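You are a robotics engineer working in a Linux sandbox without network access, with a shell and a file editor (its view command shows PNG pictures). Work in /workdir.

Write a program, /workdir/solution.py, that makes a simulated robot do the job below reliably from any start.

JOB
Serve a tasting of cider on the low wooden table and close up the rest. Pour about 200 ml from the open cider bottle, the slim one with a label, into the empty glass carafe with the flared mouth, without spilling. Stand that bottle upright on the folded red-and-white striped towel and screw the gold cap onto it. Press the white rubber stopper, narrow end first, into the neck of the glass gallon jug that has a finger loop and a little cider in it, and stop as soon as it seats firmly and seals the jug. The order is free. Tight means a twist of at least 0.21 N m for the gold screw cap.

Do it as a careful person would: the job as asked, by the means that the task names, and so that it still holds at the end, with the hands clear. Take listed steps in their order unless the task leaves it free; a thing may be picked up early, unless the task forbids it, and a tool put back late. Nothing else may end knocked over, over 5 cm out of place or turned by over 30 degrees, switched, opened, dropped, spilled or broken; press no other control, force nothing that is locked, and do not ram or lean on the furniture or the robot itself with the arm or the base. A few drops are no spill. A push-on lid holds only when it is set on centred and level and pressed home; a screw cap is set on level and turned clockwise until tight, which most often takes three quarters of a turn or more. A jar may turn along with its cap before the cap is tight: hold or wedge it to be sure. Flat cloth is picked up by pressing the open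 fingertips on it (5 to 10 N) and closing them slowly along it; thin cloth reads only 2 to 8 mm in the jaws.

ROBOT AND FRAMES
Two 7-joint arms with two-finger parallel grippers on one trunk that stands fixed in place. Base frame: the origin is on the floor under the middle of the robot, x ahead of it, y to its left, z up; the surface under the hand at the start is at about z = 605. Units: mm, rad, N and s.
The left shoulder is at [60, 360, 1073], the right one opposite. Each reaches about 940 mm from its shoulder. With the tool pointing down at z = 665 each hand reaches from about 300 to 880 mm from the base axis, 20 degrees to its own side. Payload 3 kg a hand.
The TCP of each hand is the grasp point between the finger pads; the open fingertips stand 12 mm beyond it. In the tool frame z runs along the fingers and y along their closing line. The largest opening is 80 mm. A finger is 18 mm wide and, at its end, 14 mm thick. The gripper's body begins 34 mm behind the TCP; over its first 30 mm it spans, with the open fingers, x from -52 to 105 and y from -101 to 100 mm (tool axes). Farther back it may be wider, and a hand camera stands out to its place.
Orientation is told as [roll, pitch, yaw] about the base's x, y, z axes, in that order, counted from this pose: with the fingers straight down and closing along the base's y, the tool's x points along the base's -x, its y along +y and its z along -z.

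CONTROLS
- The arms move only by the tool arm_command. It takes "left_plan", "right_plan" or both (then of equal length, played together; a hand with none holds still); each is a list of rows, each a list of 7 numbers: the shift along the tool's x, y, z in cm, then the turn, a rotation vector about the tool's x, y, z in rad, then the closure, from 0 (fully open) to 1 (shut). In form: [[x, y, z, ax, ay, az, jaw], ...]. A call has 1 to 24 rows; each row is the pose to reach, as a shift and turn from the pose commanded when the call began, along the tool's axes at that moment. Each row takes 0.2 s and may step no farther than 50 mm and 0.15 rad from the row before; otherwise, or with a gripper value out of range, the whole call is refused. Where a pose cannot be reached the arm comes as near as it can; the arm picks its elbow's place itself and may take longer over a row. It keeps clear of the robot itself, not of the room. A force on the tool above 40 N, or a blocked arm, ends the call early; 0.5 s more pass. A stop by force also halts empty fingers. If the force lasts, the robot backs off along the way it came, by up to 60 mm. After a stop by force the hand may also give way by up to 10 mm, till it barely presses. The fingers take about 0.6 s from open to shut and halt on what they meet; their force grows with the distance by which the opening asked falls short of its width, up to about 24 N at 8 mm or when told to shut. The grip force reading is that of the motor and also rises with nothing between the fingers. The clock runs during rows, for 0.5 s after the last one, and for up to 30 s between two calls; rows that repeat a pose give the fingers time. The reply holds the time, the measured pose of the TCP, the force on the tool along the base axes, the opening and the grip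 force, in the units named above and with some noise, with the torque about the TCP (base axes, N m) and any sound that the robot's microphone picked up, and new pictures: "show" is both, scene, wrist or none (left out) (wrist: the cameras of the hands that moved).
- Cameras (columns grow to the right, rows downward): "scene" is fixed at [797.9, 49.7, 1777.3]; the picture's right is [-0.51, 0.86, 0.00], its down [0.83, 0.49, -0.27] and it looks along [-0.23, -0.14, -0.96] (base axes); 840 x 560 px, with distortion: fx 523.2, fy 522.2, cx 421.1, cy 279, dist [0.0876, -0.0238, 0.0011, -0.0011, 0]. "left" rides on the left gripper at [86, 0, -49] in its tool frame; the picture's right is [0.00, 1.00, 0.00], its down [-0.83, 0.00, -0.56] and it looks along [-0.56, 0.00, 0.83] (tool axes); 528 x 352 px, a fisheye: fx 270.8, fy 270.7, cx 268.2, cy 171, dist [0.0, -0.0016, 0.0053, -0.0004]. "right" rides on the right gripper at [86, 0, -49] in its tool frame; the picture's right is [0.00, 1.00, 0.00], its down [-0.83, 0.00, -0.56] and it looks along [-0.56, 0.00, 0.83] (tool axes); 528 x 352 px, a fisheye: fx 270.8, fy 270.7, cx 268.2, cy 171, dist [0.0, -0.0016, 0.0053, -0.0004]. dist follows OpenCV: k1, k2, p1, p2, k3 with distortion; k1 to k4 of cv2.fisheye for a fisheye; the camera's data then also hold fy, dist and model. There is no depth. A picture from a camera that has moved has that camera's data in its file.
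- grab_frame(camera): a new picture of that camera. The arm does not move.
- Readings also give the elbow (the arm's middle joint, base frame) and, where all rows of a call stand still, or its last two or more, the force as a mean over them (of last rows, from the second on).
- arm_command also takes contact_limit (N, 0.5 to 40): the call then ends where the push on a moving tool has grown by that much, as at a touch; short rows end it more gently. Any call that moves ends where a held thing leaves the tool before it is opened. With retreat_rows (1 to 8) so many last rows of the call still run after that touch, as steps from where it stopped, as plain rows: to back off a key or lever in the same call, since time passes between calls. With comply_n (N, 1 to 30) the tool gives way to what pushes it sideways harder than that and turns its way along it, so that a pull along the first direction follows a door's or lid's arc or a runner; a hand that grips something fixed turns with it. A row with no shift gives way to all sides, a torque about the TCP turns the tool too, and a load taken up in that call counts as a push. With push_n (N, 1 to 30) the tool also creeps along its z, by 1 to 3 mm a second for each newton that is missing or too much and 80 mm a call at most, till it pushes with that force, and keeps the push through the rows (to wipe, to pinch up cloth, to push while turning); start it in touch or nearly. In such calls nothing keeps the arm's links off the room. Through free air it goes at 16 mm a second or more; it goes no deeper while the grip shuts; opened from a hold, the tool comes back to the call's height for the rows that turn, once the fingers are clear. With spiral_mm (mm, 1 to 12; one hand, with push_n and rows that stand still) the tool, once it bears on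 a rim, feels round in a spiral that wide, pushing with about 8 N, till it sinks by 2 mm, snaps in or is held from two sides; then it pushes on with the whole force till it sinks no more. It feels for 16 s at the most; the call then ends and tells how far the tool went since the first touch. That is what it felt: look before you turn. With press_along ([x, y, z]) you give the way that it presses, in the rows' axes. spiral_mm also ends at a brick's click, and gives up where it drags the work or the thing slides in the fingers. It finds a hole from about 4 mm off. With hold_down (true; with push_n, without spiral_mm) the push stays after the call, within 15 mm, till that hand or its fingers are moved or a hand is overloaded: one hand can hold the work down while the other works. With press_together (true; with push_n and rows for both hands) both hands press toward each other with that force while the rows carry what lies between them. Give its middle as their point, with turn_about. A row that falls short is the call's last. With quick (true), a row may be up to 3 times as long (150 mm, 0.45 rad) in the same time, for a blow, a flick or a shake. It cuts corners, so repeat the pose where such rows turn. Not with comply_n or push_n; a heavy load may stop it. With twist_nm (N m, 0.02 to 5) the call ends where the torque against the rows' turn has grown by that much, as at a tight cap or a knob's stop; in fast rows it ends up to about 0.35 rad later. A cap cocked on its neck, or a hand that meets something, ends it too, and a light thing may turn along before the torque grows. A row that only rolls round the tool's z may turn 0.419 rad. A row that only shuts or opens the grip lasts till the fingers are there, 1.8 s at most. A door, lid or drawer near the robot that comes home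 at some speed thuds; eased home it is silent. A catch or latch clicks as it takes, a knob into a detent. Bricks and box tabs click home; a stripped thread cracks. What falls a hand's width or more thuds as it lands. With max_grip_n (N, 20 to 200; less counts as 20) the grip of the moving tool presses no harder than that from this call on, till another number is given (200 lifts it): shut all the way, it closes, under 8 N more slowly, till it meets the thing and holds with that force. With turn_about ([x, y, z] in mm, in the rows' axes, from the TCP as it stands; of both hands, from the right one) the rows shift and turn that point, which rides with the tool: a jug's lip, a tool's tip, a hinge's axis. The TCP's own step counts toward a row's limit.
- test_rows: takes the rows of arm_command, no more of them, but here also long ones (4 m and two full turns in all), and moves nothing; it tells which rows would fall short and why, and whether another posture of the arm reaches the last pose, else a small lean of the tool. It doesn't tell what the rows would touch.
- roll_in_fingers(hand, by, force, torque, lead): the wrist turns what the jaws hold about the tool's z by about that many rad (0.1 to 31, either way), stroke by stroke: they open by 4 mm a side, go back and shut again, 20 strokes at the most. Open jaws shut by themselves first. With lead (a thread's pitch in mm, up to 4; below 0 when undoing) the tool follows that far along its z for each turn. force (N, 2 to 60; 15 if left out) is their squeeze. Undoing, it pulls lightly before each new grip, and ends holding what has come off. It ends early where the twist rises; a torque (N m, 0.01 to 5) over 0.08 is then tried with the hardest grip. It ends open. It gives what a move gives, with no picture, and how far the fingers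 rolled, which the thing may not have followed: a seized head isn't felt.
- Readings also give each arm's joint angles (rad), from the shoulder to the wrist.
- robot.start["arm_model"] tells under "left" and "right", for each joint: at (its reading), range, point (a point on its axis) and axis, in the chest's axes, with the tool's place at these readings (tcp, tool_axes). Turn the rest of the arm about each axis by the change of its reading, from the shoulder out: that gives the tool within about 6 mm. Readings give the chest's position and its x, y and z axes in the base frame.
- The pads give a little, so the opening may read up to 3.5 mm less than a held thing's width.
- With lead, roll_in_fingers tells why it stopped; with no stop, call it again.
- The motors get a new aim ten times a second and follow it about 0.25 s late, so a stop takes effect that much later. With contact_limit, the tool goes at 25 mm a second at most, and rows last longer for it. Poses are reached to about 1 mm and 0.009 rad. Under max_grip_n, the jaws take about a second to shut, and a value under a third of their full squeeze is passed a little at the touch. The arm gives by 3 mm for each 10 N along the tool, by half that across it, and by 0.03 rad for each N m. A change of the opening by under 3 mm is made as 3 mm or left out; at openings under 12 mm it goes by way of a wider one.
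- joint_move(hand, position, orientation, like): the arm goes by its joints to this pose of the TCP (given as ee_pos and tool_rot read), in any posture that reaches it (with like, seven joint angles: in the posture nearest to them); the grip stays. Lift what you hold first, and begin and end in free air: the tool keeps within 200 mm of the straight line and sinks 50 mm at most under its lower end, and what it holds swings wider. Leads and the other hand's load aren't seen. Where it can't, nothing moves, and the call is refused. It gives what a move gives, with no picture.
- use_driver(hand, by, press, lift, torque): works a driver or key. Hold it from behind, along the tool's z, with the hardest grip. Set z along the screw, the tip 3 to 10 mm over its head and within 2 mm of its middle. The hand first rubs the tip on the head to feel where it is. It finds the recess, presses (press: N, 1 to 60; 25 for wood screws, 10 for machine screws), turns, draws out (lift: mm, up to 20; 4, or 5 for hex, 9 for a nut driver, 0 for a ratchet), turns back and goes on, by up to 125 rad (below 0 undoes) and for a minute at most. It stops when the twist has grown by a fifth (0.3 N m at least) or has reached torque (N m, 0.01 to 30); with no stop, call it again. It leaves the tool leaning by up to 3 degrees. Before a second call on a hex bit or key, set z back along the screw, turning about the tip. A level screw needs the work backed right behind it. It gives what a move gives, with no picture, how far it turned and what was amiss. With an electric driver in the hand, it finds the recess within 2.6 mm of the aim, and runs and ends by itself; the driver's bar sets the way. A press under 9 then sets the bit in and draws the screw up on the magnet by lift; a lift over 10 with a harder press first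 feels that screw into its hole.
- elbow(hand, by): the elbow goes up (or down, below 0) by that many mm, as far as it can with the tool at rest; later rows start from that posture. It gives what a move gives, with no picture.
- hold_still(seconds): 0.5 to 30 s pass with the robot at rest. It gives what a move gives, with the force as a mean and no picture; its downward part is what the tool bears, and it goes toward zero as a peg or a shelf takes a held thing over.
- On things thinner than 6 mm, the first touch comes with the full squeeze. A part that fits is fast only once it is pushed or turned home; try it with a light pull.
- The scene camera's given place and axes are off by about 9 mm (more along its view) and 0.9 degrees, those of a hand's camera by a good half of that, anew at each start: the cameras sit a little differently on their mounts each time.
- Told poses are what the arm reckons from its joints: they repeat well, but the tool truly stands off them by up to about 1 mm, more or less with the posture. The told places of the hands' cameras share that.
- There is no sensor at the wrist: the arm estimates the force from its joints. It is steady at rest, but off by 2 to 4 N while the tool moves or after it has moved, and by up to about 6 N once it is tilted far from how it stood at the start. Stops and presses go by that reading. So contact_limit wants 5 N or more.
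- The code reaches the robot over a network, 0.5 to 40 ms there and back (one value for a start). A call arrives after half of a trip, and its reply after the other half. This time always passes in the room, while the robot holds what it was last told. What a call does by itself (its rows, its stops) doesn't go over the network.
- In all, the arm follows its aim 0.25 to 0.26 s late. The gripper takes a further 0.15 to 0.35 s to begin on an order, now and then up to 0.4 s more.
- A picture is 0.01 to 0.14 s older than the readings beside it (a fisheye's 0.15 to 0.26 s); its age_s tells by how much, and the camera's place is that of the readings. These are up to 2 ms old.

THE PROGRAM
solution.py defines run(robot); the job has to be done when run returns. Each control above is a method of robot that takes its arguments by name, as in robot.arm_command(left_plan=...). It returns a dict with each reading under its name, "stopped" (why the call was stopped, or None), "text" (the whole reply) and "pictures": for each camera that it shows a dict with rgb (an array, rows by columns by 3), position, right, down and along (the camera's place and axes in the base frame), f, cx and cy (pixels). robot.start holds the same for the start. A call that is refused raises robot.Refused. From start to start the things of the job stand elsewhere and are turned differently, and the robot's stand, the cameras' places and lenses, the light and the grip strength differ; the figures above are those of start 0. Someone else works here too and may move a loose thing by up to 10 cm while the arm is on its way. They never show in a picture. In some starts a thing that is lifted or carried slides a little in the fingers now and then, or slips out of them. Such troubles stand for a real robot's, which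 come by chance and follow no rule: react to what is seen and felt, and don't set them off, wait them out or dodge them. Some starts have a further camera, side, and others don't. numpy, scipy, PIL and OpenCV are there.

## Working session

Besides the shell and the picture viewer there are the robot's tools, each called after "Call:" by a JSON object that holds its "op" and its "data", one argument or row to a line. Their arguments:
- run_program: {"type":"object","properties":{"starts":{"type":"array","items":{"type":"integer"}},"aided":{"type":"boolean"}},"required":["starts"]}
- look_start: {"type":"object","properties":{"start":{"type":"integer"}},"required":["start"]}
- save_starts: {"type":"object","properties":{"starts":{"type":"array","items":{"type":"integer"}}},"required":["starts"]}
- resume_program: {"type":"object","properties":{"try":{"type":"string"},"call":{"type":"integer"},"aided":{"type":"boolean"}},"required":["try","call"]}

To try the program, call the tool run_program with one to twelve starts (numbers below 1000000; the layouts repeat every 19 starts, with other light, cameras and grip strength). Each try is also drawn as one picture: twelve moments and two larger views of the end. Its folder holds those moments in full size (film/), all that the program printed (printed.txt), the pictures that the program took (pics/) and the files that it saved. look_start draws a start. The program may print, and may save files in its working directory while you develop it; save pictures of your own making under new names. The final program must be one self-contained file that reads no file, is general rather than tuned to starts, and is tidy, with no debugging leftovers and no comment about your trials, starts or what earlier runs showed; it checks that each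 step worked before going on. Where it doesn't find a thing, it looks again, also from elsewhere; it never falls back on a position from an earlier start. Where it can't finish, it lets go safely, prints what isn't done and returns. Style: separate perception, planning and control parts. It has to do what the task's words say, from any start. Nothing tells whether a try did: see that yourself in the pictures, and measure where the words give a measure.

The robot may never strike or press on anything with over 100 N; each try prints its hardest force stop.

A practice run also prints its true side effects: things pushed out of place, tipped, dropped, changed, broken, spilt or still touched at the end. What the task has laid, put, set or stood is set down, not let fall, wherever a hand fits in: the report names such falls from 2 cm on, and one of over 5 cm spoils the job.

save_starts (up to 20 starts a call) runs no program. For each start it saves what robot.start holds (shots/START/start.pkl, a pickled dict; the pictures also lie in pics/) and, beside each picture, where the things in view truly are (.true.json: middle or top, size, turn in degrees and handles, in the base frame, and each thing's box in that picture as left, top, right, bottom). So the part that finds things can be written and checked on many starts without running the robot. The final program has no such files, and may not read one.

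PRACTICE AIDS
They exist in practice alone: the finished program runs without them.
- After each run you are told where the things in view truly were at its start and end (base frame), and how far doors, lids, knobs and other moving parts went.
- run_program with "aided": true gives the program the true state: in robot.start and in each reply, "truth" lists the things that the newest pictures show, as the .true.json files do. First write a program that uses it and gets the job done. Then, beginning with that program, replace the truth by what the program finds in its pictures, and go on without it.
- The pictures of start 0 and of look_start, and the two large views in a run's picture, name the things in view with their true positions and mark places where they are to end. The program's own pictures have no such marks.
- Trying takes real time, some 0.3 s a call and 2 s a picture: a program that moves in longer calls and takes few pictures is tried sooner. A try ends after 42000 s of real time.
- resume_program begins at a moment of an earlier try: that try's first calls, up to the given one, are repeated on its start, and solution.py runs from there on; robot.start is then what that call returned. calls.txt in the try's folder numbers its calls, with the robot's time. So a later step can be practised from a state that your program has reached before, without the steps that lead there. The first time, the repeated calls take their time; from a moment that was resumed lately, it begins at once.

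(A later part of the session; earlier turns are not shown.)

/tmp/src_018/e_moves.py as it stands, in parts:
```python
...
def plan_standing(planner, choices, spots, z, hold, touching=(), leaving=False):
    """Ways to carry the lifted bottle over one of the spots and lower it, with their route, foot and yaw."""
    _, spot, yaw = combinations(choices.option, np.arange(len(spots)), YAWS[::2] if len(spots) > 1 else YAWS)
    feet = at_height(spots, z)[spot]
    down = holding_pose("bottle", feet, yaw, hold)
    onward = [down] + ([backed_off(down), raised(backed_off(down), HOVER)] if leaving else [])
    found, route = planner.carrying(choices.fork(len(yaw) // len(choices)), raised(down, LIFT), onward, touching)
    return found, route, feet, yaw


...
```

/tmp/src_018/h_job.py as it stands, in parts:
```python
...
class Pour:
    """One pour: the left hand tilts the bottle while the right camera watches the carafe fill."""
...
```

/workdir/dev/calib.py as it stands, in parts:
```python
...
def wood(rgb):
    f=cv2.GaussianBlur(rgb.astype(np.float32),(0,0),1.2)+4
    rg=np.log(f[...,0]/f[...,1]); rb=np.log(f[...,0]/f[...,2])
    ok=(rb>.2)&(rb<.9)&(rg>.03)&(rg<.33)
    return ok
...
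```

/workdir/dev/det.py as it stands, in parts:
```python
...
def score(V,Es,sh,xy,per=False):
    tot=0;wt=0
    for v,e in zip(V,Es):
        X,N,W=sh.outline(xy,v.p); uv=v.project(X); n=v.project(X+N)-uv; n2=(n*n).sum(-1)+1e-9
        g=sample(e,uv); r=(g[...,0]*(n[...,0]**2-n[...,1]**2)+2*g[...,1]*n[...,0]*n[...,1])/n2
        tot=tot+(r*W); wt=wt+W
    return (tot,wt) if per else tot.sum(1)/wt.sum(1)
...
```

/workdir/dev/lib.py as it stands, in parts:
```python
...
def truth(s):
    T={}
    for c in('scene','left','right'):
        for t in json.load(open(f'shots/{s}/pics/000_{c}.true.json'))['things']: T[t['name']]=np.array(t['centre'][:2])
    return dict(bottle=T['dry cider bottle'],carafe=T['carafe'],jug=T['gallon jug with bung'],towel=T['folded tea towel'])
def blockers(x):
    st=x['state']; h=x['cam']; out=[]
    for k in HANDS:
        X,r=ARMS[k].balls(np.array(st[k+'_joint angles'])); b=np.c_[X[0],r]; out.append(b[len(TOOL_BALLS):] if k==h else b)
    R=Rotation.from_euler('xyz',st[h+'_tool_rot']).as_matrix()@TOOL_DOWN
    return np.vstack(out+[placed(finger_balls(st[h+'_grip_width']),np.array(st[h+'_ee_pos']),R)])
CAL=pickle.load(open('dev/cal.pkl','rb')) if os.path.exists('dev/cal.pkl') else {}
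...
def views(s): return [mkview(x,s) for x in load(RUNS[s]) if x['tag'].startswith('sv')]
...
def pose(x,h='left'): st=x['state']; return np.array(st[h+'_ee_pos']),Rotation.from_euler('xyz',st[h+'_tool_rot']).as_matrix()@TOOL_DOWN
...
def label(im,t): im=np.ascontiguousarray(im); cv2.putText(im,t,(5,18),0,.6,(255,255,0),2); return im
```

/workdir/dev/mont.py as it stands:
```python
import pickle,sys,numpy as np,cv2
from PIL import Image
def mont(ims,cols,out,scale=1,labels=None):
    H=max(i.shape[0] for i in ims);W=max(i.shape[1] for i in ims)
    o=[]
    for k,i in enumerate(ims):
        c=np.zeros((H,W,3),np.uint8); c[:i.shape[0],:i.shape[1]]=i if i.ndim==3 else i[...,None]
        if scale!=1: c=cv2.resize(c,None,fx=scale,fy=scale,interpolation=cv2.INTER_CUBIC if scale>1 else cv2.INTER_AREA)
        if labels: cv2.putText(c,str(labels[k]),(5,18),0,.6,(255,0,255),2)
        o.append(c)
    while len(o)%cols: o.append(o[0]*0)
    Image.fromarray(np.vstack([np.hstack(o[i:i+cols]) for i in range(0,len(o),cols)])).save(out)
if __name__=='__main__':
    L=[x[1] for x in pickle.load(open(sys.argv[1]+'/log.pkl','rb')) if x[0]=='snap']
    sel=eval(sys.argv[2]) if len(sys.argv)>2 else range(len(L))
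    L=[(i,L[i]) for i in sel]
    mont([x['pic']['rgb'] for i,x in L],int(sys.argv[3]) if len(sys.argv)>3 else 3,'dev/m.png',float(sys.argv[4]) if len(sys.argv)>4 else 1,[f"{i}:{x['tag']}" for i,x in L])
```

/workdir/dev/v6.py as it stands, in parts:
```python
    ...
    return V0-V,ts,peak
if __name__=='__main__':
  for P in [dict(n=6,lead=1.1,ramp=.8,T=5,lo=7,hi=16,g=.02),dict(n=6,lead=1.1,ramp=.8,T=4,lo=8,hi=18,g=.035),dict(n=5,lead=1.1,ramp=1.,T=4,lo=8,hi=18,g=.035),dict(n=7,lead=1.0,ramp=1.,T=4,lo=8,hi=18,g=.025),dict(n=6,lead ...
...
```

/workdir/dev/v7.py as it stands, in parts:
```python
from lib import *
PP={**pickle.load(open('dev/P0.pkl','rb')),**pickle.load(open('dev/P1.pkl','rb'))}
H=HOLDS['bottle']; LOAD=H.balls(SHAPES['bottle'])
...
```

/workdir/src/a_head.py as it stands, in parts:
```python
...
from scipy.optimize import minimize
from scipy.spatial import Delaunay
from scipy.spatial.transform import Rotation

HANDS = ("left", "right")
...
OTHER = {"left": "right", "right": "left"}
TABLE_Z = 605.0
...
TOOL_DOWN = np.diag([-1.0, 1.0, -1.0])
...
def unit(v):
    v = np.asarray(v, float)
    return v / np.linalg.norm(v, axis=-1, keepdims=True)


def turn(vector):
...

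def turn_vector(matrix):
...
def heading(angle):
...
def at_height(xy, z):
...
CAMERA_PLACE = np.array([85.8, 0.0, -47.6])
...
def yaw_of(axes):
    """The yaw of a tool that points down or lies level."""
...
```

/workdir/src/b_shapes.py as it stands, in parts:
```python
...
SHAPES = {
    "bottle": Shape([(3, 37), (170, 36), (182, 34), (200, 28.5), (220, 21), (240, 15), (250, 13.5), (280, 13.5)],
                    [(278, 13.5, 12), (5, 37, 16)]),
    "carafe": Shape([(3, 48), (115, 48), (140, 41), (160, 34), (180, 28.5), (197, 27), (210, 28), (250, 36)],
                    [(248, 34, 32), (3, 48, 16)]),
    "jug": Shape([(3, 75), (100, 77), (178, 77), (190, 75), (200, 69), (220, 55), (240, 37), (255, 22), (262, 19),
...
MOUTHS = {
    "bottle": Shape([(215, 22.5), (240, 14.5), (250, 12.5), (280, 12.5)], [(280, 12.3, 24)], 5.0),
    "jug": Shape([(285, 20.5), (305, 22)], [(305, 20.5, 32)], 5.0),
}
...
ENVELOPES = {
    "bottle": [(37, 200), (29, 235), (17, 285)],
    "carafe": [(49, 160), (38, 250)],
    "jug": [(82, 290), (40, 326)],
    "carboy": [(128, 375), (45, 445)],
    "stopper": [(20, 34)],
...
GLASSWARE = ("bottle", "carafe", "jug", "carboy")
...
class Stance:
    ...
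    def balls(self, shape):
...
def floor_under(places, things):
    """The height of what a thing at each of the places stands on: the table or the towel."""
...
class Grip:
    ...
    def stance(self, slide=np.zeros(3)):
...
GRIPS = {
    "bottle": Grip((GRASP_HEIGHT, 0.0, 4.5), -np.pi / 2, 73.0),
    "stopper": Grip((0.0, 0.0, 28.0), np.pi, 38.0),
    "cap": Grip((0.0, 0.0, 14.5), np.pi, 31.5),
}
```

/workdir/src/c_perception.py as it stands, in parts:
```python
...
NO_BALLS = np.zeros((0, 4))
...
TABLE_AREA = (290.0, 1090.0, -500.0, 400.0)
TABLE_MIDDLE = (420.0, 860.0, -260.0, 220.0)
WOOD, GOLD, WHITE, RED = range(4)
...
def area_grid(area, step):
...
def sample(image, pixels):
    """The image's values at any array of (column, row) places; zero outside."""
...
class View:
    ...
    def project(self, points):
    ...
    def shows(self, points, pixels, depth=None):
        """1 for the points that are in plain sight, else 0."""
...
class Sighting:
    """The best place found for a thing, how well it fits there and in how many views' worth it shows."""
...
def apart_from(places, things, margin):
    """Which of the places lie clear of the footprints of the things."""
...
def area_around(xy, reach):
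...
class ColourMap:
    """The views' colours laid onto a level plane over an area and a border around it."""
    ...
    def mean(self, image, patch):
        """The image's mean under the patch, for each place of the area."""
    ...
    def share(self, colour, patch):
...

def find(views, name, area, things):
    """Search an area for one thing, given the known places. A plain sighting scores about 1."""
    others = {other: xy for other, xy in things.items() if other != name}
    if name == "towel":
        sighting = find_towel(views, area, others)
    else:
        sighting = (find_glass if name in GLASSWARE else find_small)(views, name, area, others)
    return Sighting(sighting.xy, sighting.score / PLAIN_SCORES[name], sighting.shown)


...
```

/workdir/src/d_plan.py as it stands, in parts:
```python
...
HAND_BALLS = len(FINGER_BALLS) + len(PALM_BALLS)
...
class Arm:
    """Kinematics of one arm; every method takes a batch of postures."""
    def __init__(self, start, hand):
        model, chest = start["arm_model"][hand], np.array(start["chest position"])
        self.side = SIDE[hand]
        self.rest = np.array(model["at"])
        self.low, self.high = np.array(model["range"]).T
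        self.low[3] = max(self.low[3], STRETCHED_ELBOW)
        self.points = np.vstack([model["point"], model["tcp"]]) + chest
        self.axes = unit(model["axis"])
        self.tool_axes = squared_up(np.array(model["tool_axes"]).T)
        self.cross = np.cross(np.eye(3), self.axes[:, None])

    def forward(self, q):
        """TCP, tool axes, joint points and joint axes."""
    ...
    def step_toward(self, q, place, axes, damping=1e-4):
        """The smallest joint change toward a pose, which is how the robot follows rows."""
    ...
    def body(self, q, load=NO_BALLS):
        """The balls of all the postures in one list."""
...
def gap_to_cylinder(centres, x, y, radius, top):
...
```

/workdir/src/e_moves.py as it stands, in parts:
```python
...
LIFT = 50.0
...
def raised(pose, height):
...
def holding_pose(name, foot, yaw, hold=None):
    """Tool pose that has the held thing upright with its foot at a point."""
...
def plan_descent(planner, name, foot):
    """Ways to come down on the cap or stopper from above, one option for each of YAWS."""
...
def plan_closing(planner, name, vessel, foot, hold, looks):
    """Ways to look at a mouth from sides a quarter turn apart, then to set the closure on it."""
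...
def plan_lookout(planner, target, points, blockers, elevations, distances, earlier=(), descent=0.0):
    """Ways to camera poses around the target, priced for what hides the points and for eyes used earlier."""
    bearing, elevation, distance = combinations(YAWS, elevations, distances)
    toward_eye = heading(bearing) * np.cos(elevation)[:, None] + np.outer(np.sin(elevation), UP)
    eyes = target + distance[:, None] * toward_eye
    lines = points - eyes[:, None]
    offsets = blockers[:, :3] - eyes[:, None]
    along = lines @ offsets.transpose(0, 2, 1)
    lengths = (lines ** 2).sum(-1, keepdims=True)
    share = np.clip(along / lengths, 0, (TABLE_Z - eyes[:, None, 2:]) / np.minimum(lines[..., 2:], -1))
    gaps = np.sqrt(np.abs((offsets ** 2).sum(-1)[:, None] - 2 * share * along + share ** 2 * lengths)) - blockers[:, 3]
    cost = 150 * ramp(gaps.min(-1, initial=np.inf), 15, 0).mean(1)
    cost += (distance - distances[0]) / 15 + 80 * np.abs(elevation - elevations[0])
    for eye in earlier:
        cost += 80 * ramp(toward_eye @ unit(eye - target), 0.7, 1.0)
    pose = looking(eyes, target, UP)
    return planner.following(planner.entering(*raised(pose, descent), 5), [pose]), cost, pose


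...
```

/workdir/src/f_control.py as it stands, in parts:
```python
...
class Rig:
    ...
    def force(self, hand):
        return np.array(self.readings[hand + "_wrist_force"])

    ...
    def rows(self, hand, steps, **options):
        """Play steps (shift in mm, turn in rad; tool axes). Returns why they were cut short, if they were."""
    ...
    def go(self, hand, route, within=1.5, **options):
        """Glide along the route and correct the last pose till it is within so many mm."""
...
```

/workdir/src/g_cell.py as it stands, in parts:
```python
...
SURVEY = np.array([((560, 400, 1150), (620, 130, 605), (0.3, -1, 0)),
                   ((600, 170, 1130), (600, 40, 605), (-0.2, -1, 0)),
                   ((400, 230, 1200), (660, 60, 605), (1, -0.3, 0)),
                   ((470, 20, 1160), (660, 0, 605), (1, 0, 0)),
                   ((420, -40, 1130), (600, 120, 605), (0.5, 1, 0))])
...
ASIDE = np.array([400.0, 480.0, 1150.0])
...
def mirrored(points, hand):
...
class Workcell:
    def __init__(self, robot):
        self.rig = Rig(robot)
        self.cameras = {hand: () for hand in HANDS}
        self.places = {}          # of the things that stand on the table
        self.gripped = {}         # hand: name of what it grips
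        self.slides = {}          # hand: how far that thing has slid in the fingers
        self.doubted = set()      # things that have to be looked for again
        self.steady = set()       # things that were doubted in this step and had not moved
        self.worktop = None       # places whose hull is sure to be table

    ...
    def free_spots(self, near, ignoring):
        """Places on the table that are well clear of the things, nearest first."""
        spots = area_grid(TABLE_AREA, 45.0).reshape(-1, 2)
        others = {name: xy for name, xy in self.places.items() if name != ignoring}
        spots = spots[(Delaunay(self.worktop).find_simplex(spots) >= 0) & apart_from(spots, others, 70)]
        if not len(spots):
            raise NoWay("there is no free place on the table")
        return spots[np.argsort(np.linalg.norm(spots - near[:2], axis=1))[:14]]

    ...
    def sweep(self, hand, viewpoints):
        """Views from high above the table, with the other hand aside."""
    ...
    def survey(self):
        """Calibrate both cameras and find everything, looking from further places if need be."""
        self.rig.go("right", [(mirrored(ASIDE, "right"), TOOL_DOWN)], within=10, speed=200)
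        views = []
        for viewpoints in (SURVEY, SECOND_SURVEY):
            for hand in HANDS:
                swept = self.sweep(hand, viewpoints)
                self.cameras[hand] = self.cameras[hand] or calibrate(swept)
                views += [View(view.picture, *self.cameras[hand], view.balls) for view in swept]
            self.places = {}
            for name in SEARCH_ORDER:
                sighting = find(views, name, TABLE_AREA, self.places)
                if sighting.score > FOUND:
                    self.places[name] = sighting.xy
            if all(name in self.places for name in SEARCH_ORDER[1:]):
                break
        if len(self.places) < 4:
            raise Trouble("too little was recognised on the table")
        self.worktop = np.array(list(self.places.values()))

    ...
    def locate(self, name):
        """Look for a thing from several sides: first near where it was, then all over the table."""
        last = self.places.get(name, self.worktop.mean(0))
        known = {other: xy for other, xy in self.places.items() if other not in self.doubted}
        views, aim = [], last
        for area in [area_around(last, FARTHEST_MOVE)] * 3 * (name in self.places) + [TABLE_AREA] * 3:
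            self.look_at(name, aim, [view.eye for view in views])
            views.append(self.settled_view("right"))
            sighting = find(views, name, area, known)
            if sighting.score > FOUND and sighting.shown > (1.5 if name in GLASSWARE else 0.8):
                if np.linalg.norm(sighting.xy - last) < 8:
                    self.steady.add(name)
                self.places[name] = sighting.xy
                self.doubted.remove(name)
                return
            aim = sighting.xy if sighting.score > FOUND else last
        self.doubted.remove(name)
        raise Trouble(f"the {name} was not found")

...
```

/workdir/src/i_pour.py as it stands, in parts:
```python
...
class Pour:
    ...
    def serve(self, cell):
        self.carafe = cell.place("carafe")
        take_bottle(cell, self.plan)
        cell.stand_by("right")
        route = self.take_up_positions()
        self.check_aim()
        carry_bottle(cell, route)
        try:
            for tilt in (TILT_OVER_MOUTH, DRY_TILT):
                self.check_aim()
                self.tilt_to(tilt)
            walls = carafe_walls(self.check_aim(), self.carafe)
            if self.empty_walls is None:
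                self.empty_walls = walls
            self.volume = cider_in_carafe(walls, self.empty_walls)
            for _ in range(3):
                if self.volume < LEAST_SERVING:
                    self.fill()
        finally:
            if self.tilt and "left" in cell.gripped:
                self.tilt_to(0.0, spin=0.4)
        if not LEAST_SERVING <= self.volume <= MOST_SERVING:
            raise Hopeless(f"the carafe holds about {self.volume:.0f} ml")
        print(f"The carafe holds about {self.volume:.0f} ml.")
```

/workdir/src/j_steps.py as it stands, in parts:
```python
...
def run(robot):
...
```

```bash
    choices, route, feet, yaws = plan(planner, lifted, cell.hold("left"))
    choices = planner.ranked(choices, np.linalg.norm(feet[:, :2] - HANDY_SPOT, axis=1) / 10)
    for option, posture in list(zip(choices.option, choices.last))[:24]:
        if can_cap(cell, posture, feet[option]):
            carry_bottle(cell, pick(route, option))
            lower_bottle(cell, feet[option], yaws[option])
            regrip_bottle(cell)
            return
    raise NoWay("there is no place to cap the bottle")


def centre_on_cap(cell, rim):
    """Take a new, straight grip on the cap that rests on the mouth."""
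    rig, middle = cell.rig, cell.held_foot("right")
    rig.grip("right", GRIPS["cap"].width + 16)
    rig.go("right", [holding_pose("cap", at_height(middle, rim - 10), yaw_of(rig.pose("right")[1]))], within=0.6, speed=30)
    cell.slides["right"] = np.zeros(3)


def screw_tight(cell):
    """Turn the cap that rests on the mouth till it is tight; take it off again if it jams askew."""
    rig, turned = cell.rig, 0.0
    for angle, twist in TIGHTENING:
        stopped = rig.call("roll_in_fingers", hand="right", by=angle, force=20, torque=twist, lead=3)
        turned += rig.readings["fingers rolled"]
        if stopped:
            break
    if stopped and turned < LEAST_TURN:
        rig.call("roll_in_fingers", hand="right", by=-turned - 1.5, force=40, lead=-3)
        rig.grip("right", 0.0)
        raise Trouble("the cap jammed before it was home")
    cell.let_go("right")
    if "torque" not in (stopped or ""):
        raise Hopeless("the cap did not come tight")


def cap_bottle(cell):
    stand_for_capping(cell)
    take_closure(cell, "cap")
    rim = set_on_mouth(cell, "cap", "bottle", 2)
    if cell.slides["right"].any():
        centre_on_cap(cell, rim)
    screw_tight(cell)


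def stand_on_towel(cell):
    def plan(planner, choices, hold):
        return plan_standing(planner, choices, [cell.foot("towel")], hold, ("towel",), leaving=True)

    def on_towel():
        return "bottle" in cell.places and np.linalg.norm(cell.places["bottle"] - cell.place("towel")) < 25

    if not on_towel():
        take_bottle(cell, plan)
        cell.stand_by("right")
        cell.review("right")
        choices, route, feet, yaws = plan(*after_lifting(cell), cell.hold("left"))
        if not len(choices):
            raise NoWay("there is no way to take the bottle to the towel")
        option = choices.option[0]
        carry_bottle(cell, pick(route, option))
        cell.review("right")
        lower_bottle(cell, feet[option], yaws[option])
    if "left" in cell.gripped:
        leave_bottle(cell)
    cell.stand_by("left")
    views = cell.review(*HANDS)
    for name in ("bottle", "towel"):
        cell.confirm(views, name)


def withdraw(cell):
    empty_hands(cell)
    for hand in HANDS[::-1]:
        cell.stand_by(hand)


def attempt(cell, step):
    """Run a step, starting it afresh after any trouble. Returns the last trouble if it never worked."""
    trouble = None
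    cell.steady.clear()
    for _ in range(ATTEMPTS):
        try:
            cell.regroup()
            if isinstance(trouble, NoWay):
                empty_hands(cell)
            step(cell)
            return None
        except Hopeless as final:
            return final
        except Trouble as latest:
            trouble = latest
            print(f"Starting afresh: {trouble}.")
    return trouble


def run(robot):
    cell = Workcell(robot)
    trouble = attempt(cell, Workcell.survey)
    if trouble:
        print(f"Not done: the whole job, as {trouble}.")
        return
    for aim, step in (("sealing the jug", stopper_jug), ("serving the tasting", Pour(cell).serve),
                      ("capping the bottle", cap_bottle), ("standing the bottle on the towel", stand_on_towel),
                      ("taking the hands clear", withdraw)):
        trouble = attempt(cell, step)
        if trouble:
            print(f"Not done: {aim}, as {trouble}.")
            attempt(cell, empty_hands)
E
python3 - <<'E'
s=open('/workdir/src/e_moves.py').read()
a=s.index('def plan_descent')
s=s[:a]+'''def plan_descent(planner, name, foot):
    """Ways to come down on the cap or stopper from above, one option for each of YAWS."""
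    grasp = holding_pose(name, foot, YAWS)
    choices = planner.entering(at_height(foot, CLEAR_Z), grasp[1], 6)
    return planner.following(planner.following(choices, [raised(grasp, 60)]), [grasp], (name,))


def plan_closing(planner, name, vessel, foot, hold, looks):
    """Ways to look at a mouth from sides a quarter turn apart, then to set the closure on it."""
    rim = foot + SHAPES[vessel].height * UP
    above = [holding_pose(name, rim + OVER_MOUTH * UP, YAWS - back * np.pi / 2, hold) for back in range(looks)[::-1]]
    seat = holding_pose(name, rim - 15 * UP, YAWS, hold)
    route = above + [seat] + (rolling_route(seat, STROKE) if name == "cap" else [])
    return planner.following(planner.entering(*raised(above[0], 25), 8), route, (vessel,)), above


def plan_pour(planner, choices, carafe, hold):
    """Ways to carry the lifted bottle beside the carafe and tilt it, with their route, yaw and way."""
    _, yaw, way = combinations(choices.option, YAWS[::2], [1.0, -1.0])
    found, route = planner.carrying(choices.fork(len(YAWS)), pouring_pose(carafe, yaw, way, 0.0, hold),
                                    tilting_route(carafe, yaw, way, 0.0, LAST_TILT, hold), ("carafe",))
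    return found, route, yaw, way


def plan_standing(planner, choices, spots, hold, touching=(), leaving=False):
    """Ways to carry the lifted bottle over one of the spots and lower it, with their route, foot and yaw."""
    _, spot, yaw = combinations(choices.option, np.arange(len(spots)), YAWS[::2] if len(spots) > 1 else YAWS)
    feet = np.array(spots)[spot]
    down = holding_pose("bottle", feet, yaw, hold)
    onward = [down] + ([backed_off(down), raised(backed_off(down), HOVER)] if leaving else [])
    over = holding_pose("bottle", at_height(feet, TABLE_Z + LIFT + (feet[:, 2] - TABLE_Z) / 2), yaw, hold)
    found, route = planner.carrying(choices.fork(len(yaw) // len(choices)), over, onward, touching)
    return found, route, feet, yaw


def plan_bottle_grasp(planner, foot):
    """Ways to take the bottle from the side and lift it, one option for each of YAWS."""
    grasp = holding_pose("bottle", foot, YAWS)
    choices = planner.following(planner.entering(*raised(backed_off(grasp), HOVER)), [backed_off(grasp)])
    return planner.ranked(planner.following(choices, [grasp, raised(grasp, LIFT)], ("bottle",)))


'''+s[s.index('def plan_lookout'):]
s=s.rstrip('\n')+'''


def plan_watch(planner, carafe, yaw, pouring_arm):
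    """Ways to a low camera pose that shows the foot of the carafe and the side of the bottle tilted with that yaw."""
    target, aside = at_height(carafe, TABLE_Z + 125), 300 * heading(yaw + np.pi / 2)
    points = np.vstack([at_height(grid_around(carafe, 35, 35), TABLE_Z + z) for z in (10, 45)])
    others = [standing(xy).balls(SHAPES[name]) for name, xy in planner.places if name in ("jug", "carboy", "cap", "stopper")]
    return plan_lookout(planner, target, points, np.vstack([pouring_arm, *others]), (0.12, 0.22), (330, 390, 280),
                        (target + aside, target - aside), descent=200)


'''
open('/workdir/src/e_moves.py','w').write(s)
E
./mk.sh
```

```text
built
```

```bash
cd /workdir && python3 - <<'E'
def sub(path, old, new, count=1):
    s=open(path).read()
    assert old in s, (path, old[:60])
    open(path,'w').write(s.replace(old,new,count))
M='src/e_moves.py'
sub(M,'''    over = holding_pose("bottle", at_height(feet, TABLE_Z + LIFT + (feet[:, 2] - TABLE_Z) / 2), yaw, hold)
''','')
sub(M,'len(choices)), over, onward','len(choices)), raised(down, LIFT), onward')
sub(M,'unit(eye - target), 0.7, 1.0)','unit(eye - target), 0.45, 1.0)')
sub(M,'''    target, aside = at_height(carafe, TABLE_Z + 125), 300 * heading(yaw + np.pi / 2)
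''','''    target = at_height(carafe, TABLE_Z + 125)
''')
sub(M,'(target + aside, target - aside), descent','target + heading(yaw + np.array([0.5, 1.0, 1.5]) * np.pi), descent')
E
cat > dev/mock.py <<'E'
# kinematic mock: python3 dev/mock.py first last [mode]
from lib import *
import lib,io,contextlib,traceback
PP={**pickle.load(open('dev/P0.pkl','rb')),**pickle.load(open('dev/P1.pkl','rb'))}
RAD=dict(bottle=37,carafe=49,jug=80,carboy=122,stopper=20,cap=16,towel=95)
def okay(P,n,xy,gap=25):
    return 340<xy[0]<860 and -420<xy[1]<310 and all(np.linalg.norm(xy-q)>RAD[n]+RAD[k]+gap for k,q in P.items() if k!=n)
class Robot:
    class Refused(Exception): pass
    def __init__(s,seed,mode):
        s.rng=rng=np.random.default_rng(seed); s.mode=mode; s.P={k:np.array(v,float) for k,v in PP[seed%19].items()}
        if 'j' in mode:
            for n in s.P:
                for _ in range(50):
                    xy=s.P[n]+rng.uniform(-60,60,2)
                    if n!='carboy' and okay(s.P,n,xy): s.P[n]=xy; break
        st=pickle.load(open(f'shots/{seed%19}/start.pkl','rb')); s.arms={h:Arm(st,h) for h in HANDS}
        s.q={h:np.array(st[h+'_joint angles']) for h in HANDS}; s.w={h:80. for h in HANDS}; s.held={}; s.t=0; s.done=set(); s.vol=0; s.z={n:605. for n in s.P}
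        s.worst={}; s.events=[]; s.press=0; s.mover=rng.choice(['bottle','carafe','jug','stopper','cap','towel']) if 'm' in mode else None; s.reach=rng.uniform(200,400); s.wet=None
        s.start=dict(s.read(),arm_model=st['arm_model'],**{'chest position':st['chest position']})
    def fk(s,h): p,R=s.arms[h].forward(s.q[h])[:2]; return p[0],R[0]
    def foot(s,h): p,R=s.fk(h); n,sl=s.held[h]; return p+R@GRIPS[n].stance(sl).foot
    def read(s,stopped=None,**k):
        r=dict(stopped=stopped,clock=s.t,**k)
        for h in HANDS:
            p,R=s.fk(h)
            with warnings.catch_warnings():
                warnings.simplefilter('ignore'); e=Rotation.from_matrix(R@TOOL_DOWN).as_euler('xyz')
            r.update({h+'_ee_pos':p,h+'_tool_rot':e,h+'_joint angles':s.q[h].copy(),h+'_grip_width':s.w[h],h+'_wrist_force':np.zeros(3)})
        return r
    def watch(s,h):
        if h in s.held:
            n=s.held[h][0]; f=s.foot(h); s.P[n]=f[:2].copy(); s.z[n]=f[2]
            if n=='bottle':
                t=np.degrees(np.arccos(np.clip(-s.fk(h)[1][2,0],-1,1))); s.vol=max(s.vol,min(s.vol+3,(t-79)*42))
                if t>76 and s.wet is None: s.wet=s.t
            if 's' in s.mode and n=='bottle' and f[2]>645 and s.rng.random()<.01: s.held[h][1][0]+=s.rng.uniform(8,22); s.events.append(('slide',round(s.t)))
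            if 'o' in s.mode and n!='bottle' and 625<f[2]<700 and s.rng.random()<.03: del s.held[h]; s.w[h]=0; s.z[n]=605.; s.P[n]+=s.rng.normal(size=2)*15; s.events.append(('out',n,round(s.t)))
        load=GRIPS[s.held[h][0]].stance(s.held[h][1]).balls(SHAPES[s.held[h][0]]) if h in s.held else NO_BALLS
        c,r=s.arms[h].balls(s.q[h],load); c=c[0]; hand=len(load)+HAND_BALLS; p=s.fk(h)[0]; gaps={}
        for n,xy in s.P.items():
            if s.z[n]>640 or n in [v[0] for k,v in s.held.items() if k==h] or (n=='towel'): continue
            g=np.min([gap_to_cylinder(c,*xy,a,605+b)-r for a,b in ENVELOPES[n]],0)
            near=np.linalg.norm(p[:2]-xy)<(62 if h=='left' else 15) or (h=='left' and n=='carafe' and s.fk(h)[1][2,0]>-.95)
            gaps[n]=g[hand:].min() if near else g.min()
        o=s.arms[OTHER[h]].body(s.q[OTHER[h]]); gaps['arm']=(np.linalg.norm(c[:,None]-o[:,:3],axis=-1)-r[:,None]-o[:,3]).min()
        gaps['table']=(c[len(load)+4:,2]-r[len(load)+4:]-605).min()+10
        for n,g in gaps.items():
            if g<s.worst.get((h,n),(2,))[0]: s.worst[h,n]=(round(g),round(s.t))
        n=s.mover
        if n and s.t>35 and s.z[n]==605 and n not in [v[0] for v in s.held.values()] and np.linalg.norm(p-at_height(s.P[n],700))<s.reach:
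            for _ in range(100):
                xy=s.P[n]+heading(s.rng.uniform(0,7))[:2]*s.rng.uniform(30,100); b=np.vstack([s.arms[k].body(s.q[k]) for k in HANDS])
                if okay(s.P,n,xy) and (gap_to_cylinder(b[:,:3],*xy,RAD[n],605+ENVELOPES[n][-1][1])-b[:,3]).min()>40: s.P[n]=xy; s.events.append(('moved',n,round(s.t))); break
            s.mover=None
    def touch(s,h):
        p,R=s.fk(h)
        if h in s.held:
            n=s.held[h][0]; f=s.foot(h); v={'cap':'bottle','stopper':'jug'}.get(n)
            if v and np.linalg.norm(f[:2]-s.P[v])<8: return f[2]<=605+SHAPES[v].height-10.5
            return f[2]<=floor_under(f,s.P)+.5
        return s.w[h]<5 and s.z['stopper']>800 and np.linalg.norm(p[:2]-s.P['stopper'])<15 and p[2]<944
    def arm_command(s,left_plan=None,right_plan=None,contact_limit=None,**k):
        h='left' if left_plan else 'right'; rows=np.array(left_plan or right_plan); p0,R0=s.fk(h); s.t+=.5; prev=np.zeros(6)
        assert len(rows)<=24
        for row in rows:
            assert np.linalg.norm(row[:3]-prev[:3])<=5.001 and np.linalg.norm(turn_vector(turn(prev[3:]).T@turn(row[3:6])))<=.1501,(row,prev); prev=row[:6]
            for _ in range(3): s.q[h]=np.clip(s.q[h]+s.arms[h].step_toward(s.q[h][None],p0+R0@row[:3]*10,R0@turn(row[3:6]))[0][0],s.arms[h].low-.3,s.arms[h].high)
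            s.t+=.2; s.watch(h)
            if contact_limit and s.touch(h): return s.read('touch')
        want=80*(1-rows[-1][6]); p,R=s.fk(h)
        if want<s.w[h]-1 and h not in s.held:
            s.w[h]=want; s.t+=.6
            for n in GRIPS:
                if np.linalg.norm(p+R@GRIPS[n].foot-at_height(s.P[n],s.z[n]))<12: s.held[h]=(n,np.zeros(3)); s.w[h]=GRIPS[n].width
        elif want>s.w[h]+1:
            s.w[h]=want; s.t+=.6
            if h in s.held: n=s.held.pop(h)[0]; s.z[n]=round(s.z[n]) if s.z[n]>612 else 605.
        if h=='right' and s.touch(h) and h not in s.held:
            s.press+=1
            if s.press>3: s.done.add('stopper'); return s.read(heard='snap')
        return s.read()
    def joint_move(s,hand,position,orientation,like):
        q0=s.q[hand]
        for a in np.linspace(0,1,7)[1:]: s.q[hand]=q0+(np.array(like)-q0)*a; s.t+=.28; s.watch(hand)
        return s.read()
    def hold_still(s,seconds): s.t+=seconds+.5; return s.read()
    def roll_in_fingers(s,hand,by,**k):
        s.t+=27; s.held.pop(hand); s.w[hand]=40; s.done.add('cap'); return s.read('the twist rose to the torque asked',**{'fingers rolled':4.5})
class V:
    def __init__(s,eye): s.eye=eye; s.picture=s.balls=None
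W=[None]
def view(self,hand): p,R=self.rig.pose(hand); W[0].t+=.1; return V(p+R@CAMERA_PLACE)
Workcell.view=view
def survey(self):
    self.rig.go("right", [(mirrored(ASIDE, "right"), TOOL_DOWN)], within=10, speed=200)
    for h in HANDS: self.sweep(h,SURVEY)
    self.places={k:v.copy() for k,v in W[0].P.items()}; self.worktop=np.array(list(self.places.values()))
Workcell.survey=survey
def find(views,name,area,things):
    xy=W[0].P[name]; ok=area[0]-2<=xy[0]<=area[1]+2 and area[2]-2<=xy[1]<=area[3]+2
    return Sighting(xy.copy() if ok else np.array(area[::2]),float(ok),len(views))
lib.find=find
lib.refined=lambda views,shape,xy,*a:Sighting(min(W[0].P.values(),key=lambda q:np.linalg.norm(q-xy)).copy(),1,1)
lib.crossed_bearings=lambda views,shape,xy,z:find(views,[k for k,v in MOUTHS.items() if v is shape][0],area_around(xy,9),0)
lib.closure_slide=lambda v,n:np.zeros(3)
lib.bottle_slide=lambda v,p,R,k:W[0].held['left'][1][0]
lib.carafe_walls=lambda v,c:W[0].vol
lib.cider_in_carafe=lambda a,b:a-b
_pw=plan_watch
_tu=Pour.take_up_positions
def tu(self):
    r=_tu(self); p,R=self.rig.pose('right'); e=p+R@CAMERA_PLACE; d=e[:2]-self.carafe
    W[0].events.append(f"yaw {np.degrees(self.yaw):.0f} way {self.way:.0f} off {(np.degrees(np.arctan2(d[1],d[0])-self.yaw)+180)%360-180:.0f} d {np.linalg.norm(d):.0f} z {e[2]-605:.0f}"); return r
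Pour.take_up_positions=tu
if __name__=='__main__':
  mode=sys.argv[3] if len(sys.argv)>3 else ''
  for seed in (range(int(sys.argv[1]),int(sys.argv[2]))):
    r=W[0]=Robot(seed,mode); out=io.StringIO(); t=time.time()
    with contextlib.redirect_stdout(out):
        try: run(r)
        except Exception: traceback.print_exc(file=out)
    ok=r.done=={'cap','stopper'} and 180<r.vol<235 and np.linalg.norm(r.P['bottle']-r.P['towel'])<25 and not r.held
    txt=[l.replace('Starting afresh: ','>') for l in out.getvalue().split('\n') if l and not l.startswith('The carafe')]
    print(seed,'OK ' if ok else 'BAD',f't {r.t:.0f} wet {r.t-(r.wet or r.t):.0f} cpu {time.time()-t:.0f}',r.events,r.worst or '',*txt,flush=True)
E
export OMP_NUM_THREADS=1 OPENBLAS_NUM_THREADS=1; (timeout 550 python3 dev/mock.py 0 10 > /tmp/m0.txt 2>&1 &  timeout 550 python3 dev/mock.py 10 19 > /tmp/m1.txt 2>&1; wait); cat /tmp/m0.txt /tmp/m1.txt | cut -c1-900
```

```text
0 BAD t 404 wet 251 cpu 20 ['yaw -80 way -1 off 10 d 278 z 159']  Not done: serving the tasting, as the bottle gave only about 153 ml. >there is no place to cap the bottle. >there is no place to cap the bottle. >there is no place to cap the bottle. >there is no place to cap the bottle. >there is no place to cap the bottle. >there is no place to cap the bottle. Not done: capping the bottle, as there is no place to cap the bottle.
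1 BAD t 344 wet 193 cpu 8 ['yaw -100 way -1 off -0 d 278 z 159']  Not done: serving the tasting, as the bottle gave only about 153 ml.
2 BAD t 330 wet 181 cpu 9 ['yaw -120 way -1 off -20 d 381 z 210']  Not done: serving the tasting, as the bottle gave only about 153 ml.
3 BAD t 347 wet 194 cpu 10 ['yaw -120 way -1 off -20 d 278 z 159']  Not done: serving the tasting, as the bottle gave only about 153 ml.
4 BAD t 330 wet 178 cpu 9 ['yaw -120 way -1 off -10 d 328 z 165']  Not done: serving the tasting, as the bottle gave only about 153 ml.
5 BAD t 339 wet 190 cpu 10 ['yaw -80 way -1 off -10 d 278 z 159']  Not done: serving the tasting, as the bottle gave only about 153 ml.
6 BAD t 343 wet 193 cpu 9 ['yaw -80 way -1 off 30 d 328 z 165']  Not done: serving the tasting, as the bottle gave only about 153 ml.
7 BAD t 328 wet 181 cpu 8 ['yaw -100 way -1 off 30 d 278 z 159']  Not done: serving the tasting, as the bottle gave only about 153 ml.
8 BAD t 326 wet 176 cpu 9 ['yaw -100 way -1 off -30 d 278 z 159']  Not done: serving the tasting, as the bottle gave only about 153 ml.
9 BAD t 333 wet 181 cpu 9 ['yaw -120 way -1 off -20 d 328 z 165']  Not done: serving the tasting, as the bottle gave only about 153 ml.
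10 BAD t 343 wet 192 cpu 10 ['yaw -100 way -1 off -20 d 278 z 159']  Not done: serving the tasting, as the bottle gave only about 153 ml.
11 BAD t 323 wet 173 cpu 9 ['yaw -80 way -1 off 20 d 328 z 165']  Not done: serving the tasting, as the bottle gave only about 153 ml.
12 BAD t 344 wet 192 cpu 9 ['yaw -120 way -1 off -20 d 387 z 172']  Not done: serving the tasting, as the bottle gave only about 153 ml.
13 BAD t 332 wet 181 cpu 9 ['yaw -140 way -1 off -10 d 387 z 172']  Not done: serving the tasting, as the bottle gave only about 153 ml.
14 BAD t 323 wet 174 cpu 8 ['yaw -80 way -1 off -10 d 387 z 172']  Not done: serving the tasting, as the bottle gave only about 153 ml.
15 BAD t 331 wet 180 cpu 9 ['yaw -80 way -1 off 20 d 278 z 159']  Not done: serving the tasting, as the bottle gave only about 153 ml.
16 BAD t 328 wet 180 cpu 9 ['yaw -100 way -1 off -0 d 387 z 172']  Not done: serving the tasting, as the bottle gave only about 153 ml.
17 BAD t 334 wet 184 cpu 9 ['yaw -140 way -1 off -10 d 278 z 159']  Not done: serving the tasting, as the bottle gave only about 153 ml.
18 BAD t 327 wet 176 cpu 9 ['yaw -140 way -1 off 10 d 387 z 172']  Not done: serving the tasting, as the bottle gave only about 153 ml.
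```

```bash
cd /workdir && sed -i 's/min(s.vol+3,(t-79)\*42)/min(s.vol+11,(t-79)*42)/' dev/mock.py && cat > dev/x3.py <<'E'
from mock import *
import mock
seed=int(sys.argv[1]); r=W[0]=Robot(seed,sys.argv[2] if len(sys.argv)>2 else '')
print({k:v.round() for k,v in r.P.items()})
_c=can_cap
def cc(cell,posture,foot):
    planner=cell.planner("right",other_balls=cell.rig.arms["left"].body(posture)); planner.places=[e for e in planner.places if e[0]!="bottle"]+[("bottle",foot)]
    a=len(plan_descent(planner,"cap",cell.foot("cap"))) if 'cap' in cell.places else -1; b=len(plan_closing(planner,"cap","bottle",foot,None,2)[0])
    print('can_cap',foot,np.degrees(yaw_of(cell.rig.arms['left'].forward(posture)[1][0])).round(),a,b); return _c(cell,posture,foot)
lib.can_cap=cc
_f=Workcell.free_spots
def fs(self,*a):
    s=_f(self,*a); print('spots',s.tolist()); return s
Workcell.free_spots=fs
lib.ATTEMPTS=2
run(r); print(r.events,r.worst)
E
OMP_NUM_THREADS=1 python3 dev/x3.py 0 | head -50
```

```text
{'carboy': array([ 969., -120.]), 'jug': array([ 466., -343.]), 'carafe': array([627.,  -3.]), 'bottle': array([743.,  26.]), 'towel': array([806., 204.]), 'stopper': array([ 431., -130.]), 'cap': array([451.,  28.])}
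The carafe holds about 187 ml.
spots [[515.0, -50.0], [515.0, -95.0], [470.0, -95.0], [740.0, 40.0], [560.0, -140.0], [515.0, -140.0], [605.0, -140.0], [470.0, -140.0], [740.0, -50.0], [785.0, 40.0], [650.0, -140.0], [785.0, -5.0], [740.0, -95.0], [560.0, -185.0]]
can_cap [470. -95. 605.] -80.0 0 121
can_cap [515. -50. 605.] -60.0 0 132
can_cap [ 470. -140.  605.] -80.0 0 117
can_cap [470. -95. 605.] -60.0 0 121
can_cap [ 470. -140.  605.] -60.0 0 117
Starting afresh: there is no place to cap the bottle.
spots [[515.0, -50.0], [515.0, -95.0], [470.0, -95.0], [515.0, -140.0], [470.0, -140.0], [560.0, -140.0], [605.0, -140.0], [515.0, -185.0], [470.0, -185.0], [560.0, -185.0], [650.0, -140.0], [605.0, -185.0], [650.0, -185.0], [695.0, -140.0]]
spots [[515.0, -50.0], [515.0, -95.0], [470.0, -95.0], [740.0, 40.0], [560.0, -140.0], [515.0, -140.0], [605.0, -140.0], [470.0, -140.0], [740.0, -50.0], [785.0, 40.0], [650.0, -140.0], [785.0, -5.0], [740.0, -95.0], [560.0, -185.0]]
can_cap [470. -95. 605.] -80.0 0 121
can_cap [470. -95. 605.] -80.0 0 121
can_cap [ 470. -140.  605.] -80.0 0 117
can_cap [515. -50. 605.] -60.0 0 132
can_cap [470. -95. 605.] -60.0 0 121
can_cap [ 470. -140.  605.] -60.0 0 117
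can_cap [ 515. -140.  605.] -60.0 0 142
can_cap [ 560. -185.  605.] -60.0 0 144
Starting afresh: there is no place to cap the bottle.
Not done: capping the bottle, as there is no place to cap the bottle.
['yaw -80 way -1 off 10 d 278 z 159'] {}
```

```bash
cd /workdir && python3 - <<'E'
def sub(path, old, new, count=1):
    s=open(path).read()
    assert old in s, (path, old[:60])
    open(path,'w').write(s.replace(old,new,count))
sub('src/a_head.py','from scipy.spatial import Delaunay\n','')
sub('src/c_perception.py','''def find(views, name, area, things):''','''def find_worktop(views, things):
    """The outline of the largest stretch of bare wood."""
    plane = ColourMap(views, TABLE_AREA, 10.0, 2, TABLE_Z, things)
    bare = (plane.share(WOOD, np.ones((3, 3))) > 0.55).reshape(area_grid(TABLE_AREA, 10.0).shape[:2])
    patches = cv2.connectedComponents(bare.astype(np.uint8))[1].ravel()
    largest = 1 + np.argmax(np.bincount(patches, minlength=2)[1:])
    return cv2.convexHull(np.vstack([plane.places[patches == largest], *things.values()]).astype(np.float32))


def find(views, name, area, things):''')
G='src/g_cell.py'
sub(G,'''        spots = spots[(Delaunay(self.worktop).find_simplex(spots) >= 0) & apart_from(spots, others, 70)]
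''','''        inland = np.array([cv2.pointPolygonTest(self.worktop, tuple(spot), True) for spot in spots])
        spots = spots[(inland > 65) & apart_from(spots, others, 70)]
''')
sub(G,'# places whose hull is sure to be table','# outline of the table top')
sub(G,'self.worktop = np.array(list(self.places.values()))','self.worktop = find_worktop(views, self.places)')
sub(G,'self.places.get(name, self.worktop.mean(0))','self.places.get(name, np.reshape(TABLE_MIDDLE, (2, 2)).mean(1))')
E
cat > dev/x4.py <<'E'
from lib import *
PP={**pickle.load(open('dev/P0.pkl','rb')),**pickle.load(open('dev/P1.pkl','rb'))}
ims=[]; WT={}
for s in range(19):
    V=views(s); P=PP[s]; hull=find_worktop(V,P); WT[s]=hull
    cells=at_height(area_grid((230,1150,-560,460),3.),TABLE_Z); acc=0; w=0
    for v in V: px=v.project(cells); k=v.shows(cells,px)[...,None]; acc=acc+sample(v.rgb,px)*k; w=w+k
    im=(acc/(w+1e-3)).astype(np.uint8).copy()
    cv2.polylines(im,[((hull[:,0]-[230,-560])/3)[:,::-1].astype(np.int32)],True,(255,0,255),1)
    t=find(V,'towel',TABLE_AREA,{k:v for k,v in P.items() if k in GLASSWARE})
    print(s,t.score.round(2),t.xy-truth(s)['towel'])
    ims.append(label(im,str(s)))
mont(ims,5,'dev/m.png'); pickle.dump(WT,open('dev/wt.pkl','wb'))
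E
python3 dev/x4.py
```

```text
0 1.25 [-4. -6.]
1 1.27 [-3. -2.]
2 1.48 [-4.  0.]
3 1.2 [-2. -5.]
4 1.24 [ 0. -5.]
5 1.31 [-1.  1.]
6 1.51 [-1.  0.]
7 1.39 [-2. -3.]
8 1.1 [-5. -4.]
9 1.1 [-4. -5.]
10 1.32 [-4. -4.]
11 1.51 [-1. -3.]
12 1.42 [-3. -1.]
13 1.13 [ 4. -7.]
14 1.46 [0. 0.]
15 1.25 [-2. -4.]
16 1.02 [-4. -7.]
17 1.05 [-2. -4.]
18 1.42 [ 0. -6.]
```

View /workdir/dev/m.png

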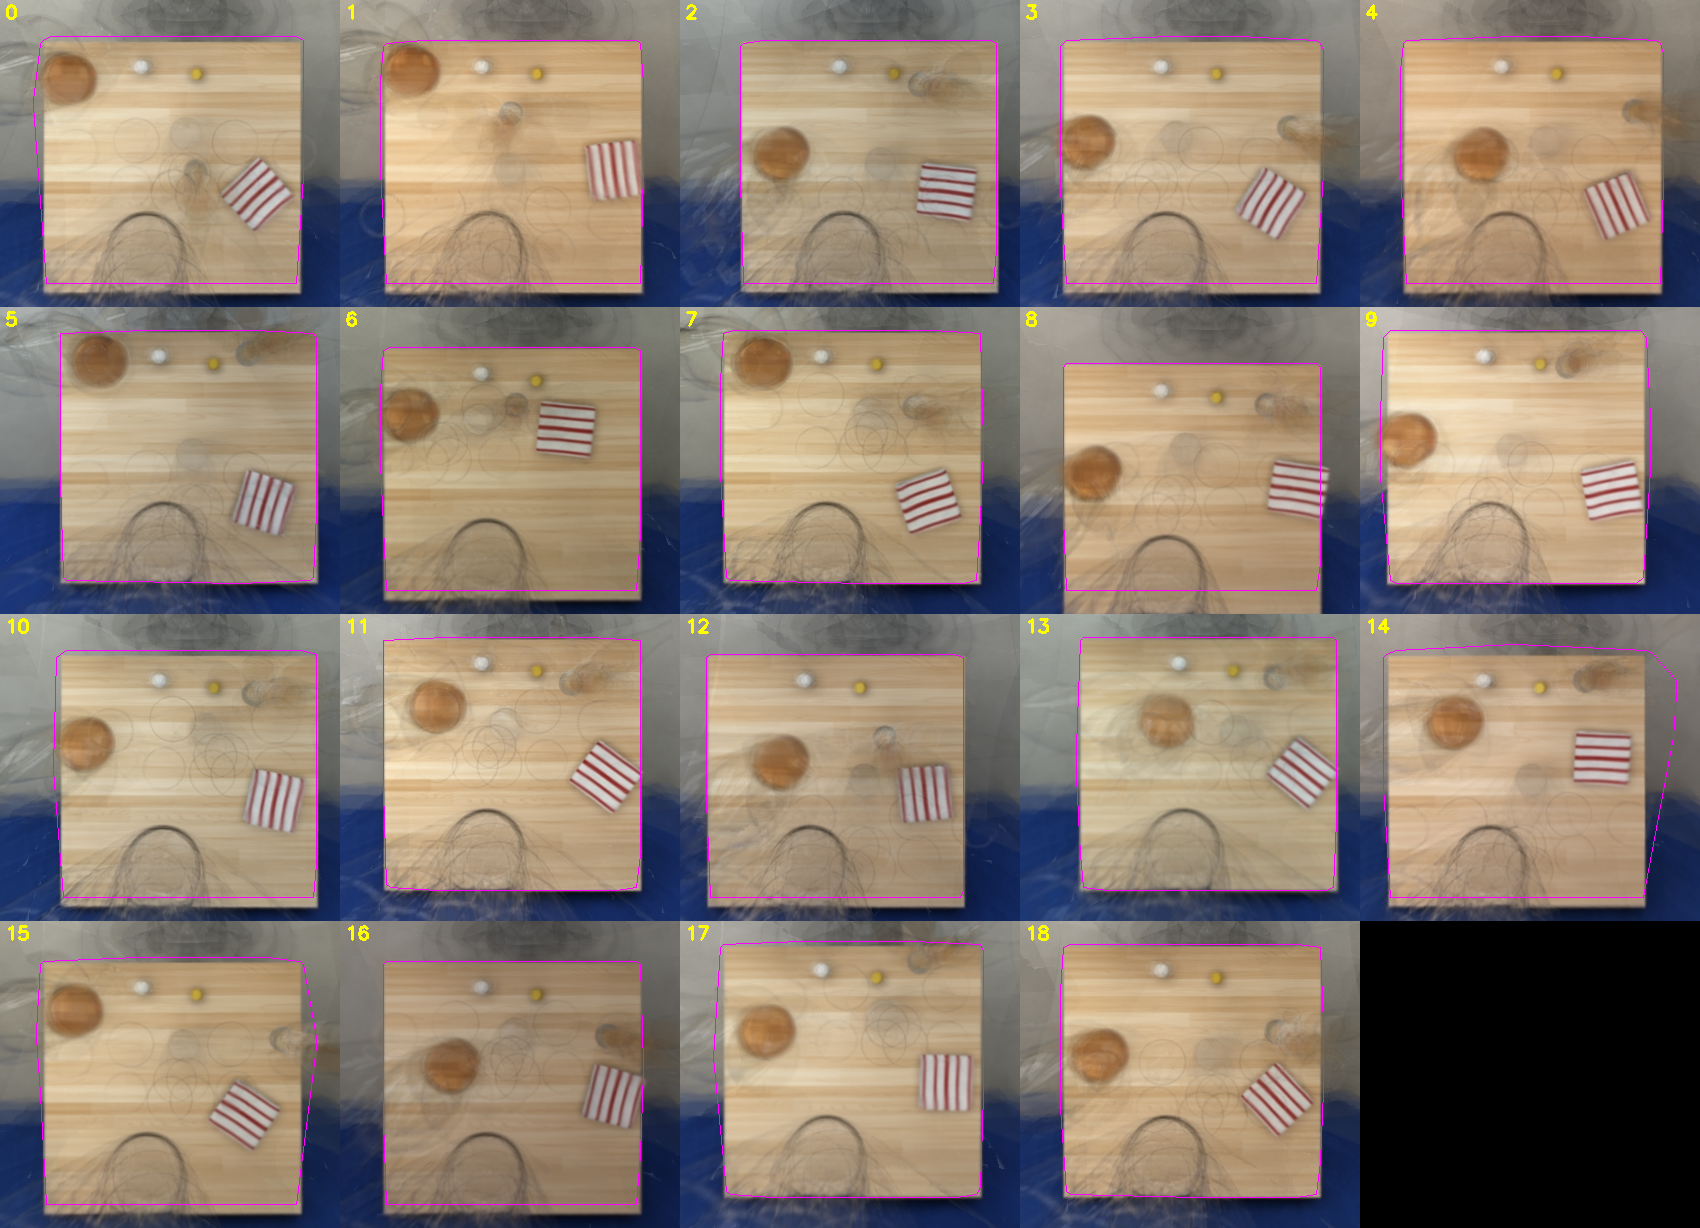

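```bash
cd /workdir && python3 - <<'E'
def sub(path, old, new, count=1):
    s=open(path).read()
    assert old in s, (path, old[:60])
    open(path,'w').write(s.replace(old,new,count))
sub('src/c_perception.py','''    bare = (plane.share(WOOD, np.ones((3, 3))) > 0.55).reshape(area_grid(TABLE_AREA, 10.0).shape[:2])
    patches = cv2.connectedComponents(bare.astype(np.uint8))[1].ravel()
''','''    patch = np.ones((3, 3))
    bare = (plane.share(WOOD, patch) > 0.7) & (plane.mean(plane.shown, patch) > 2.5)
    patches = cv2.connectedComponents(bare.reshape(area_grid(TABLE_AREA, 10.0).shape[:2]).astype(np.uint8))[1].ravel()
''')
E
python3 dev/x4.py >/dev/null
```

```text
(no output)
```

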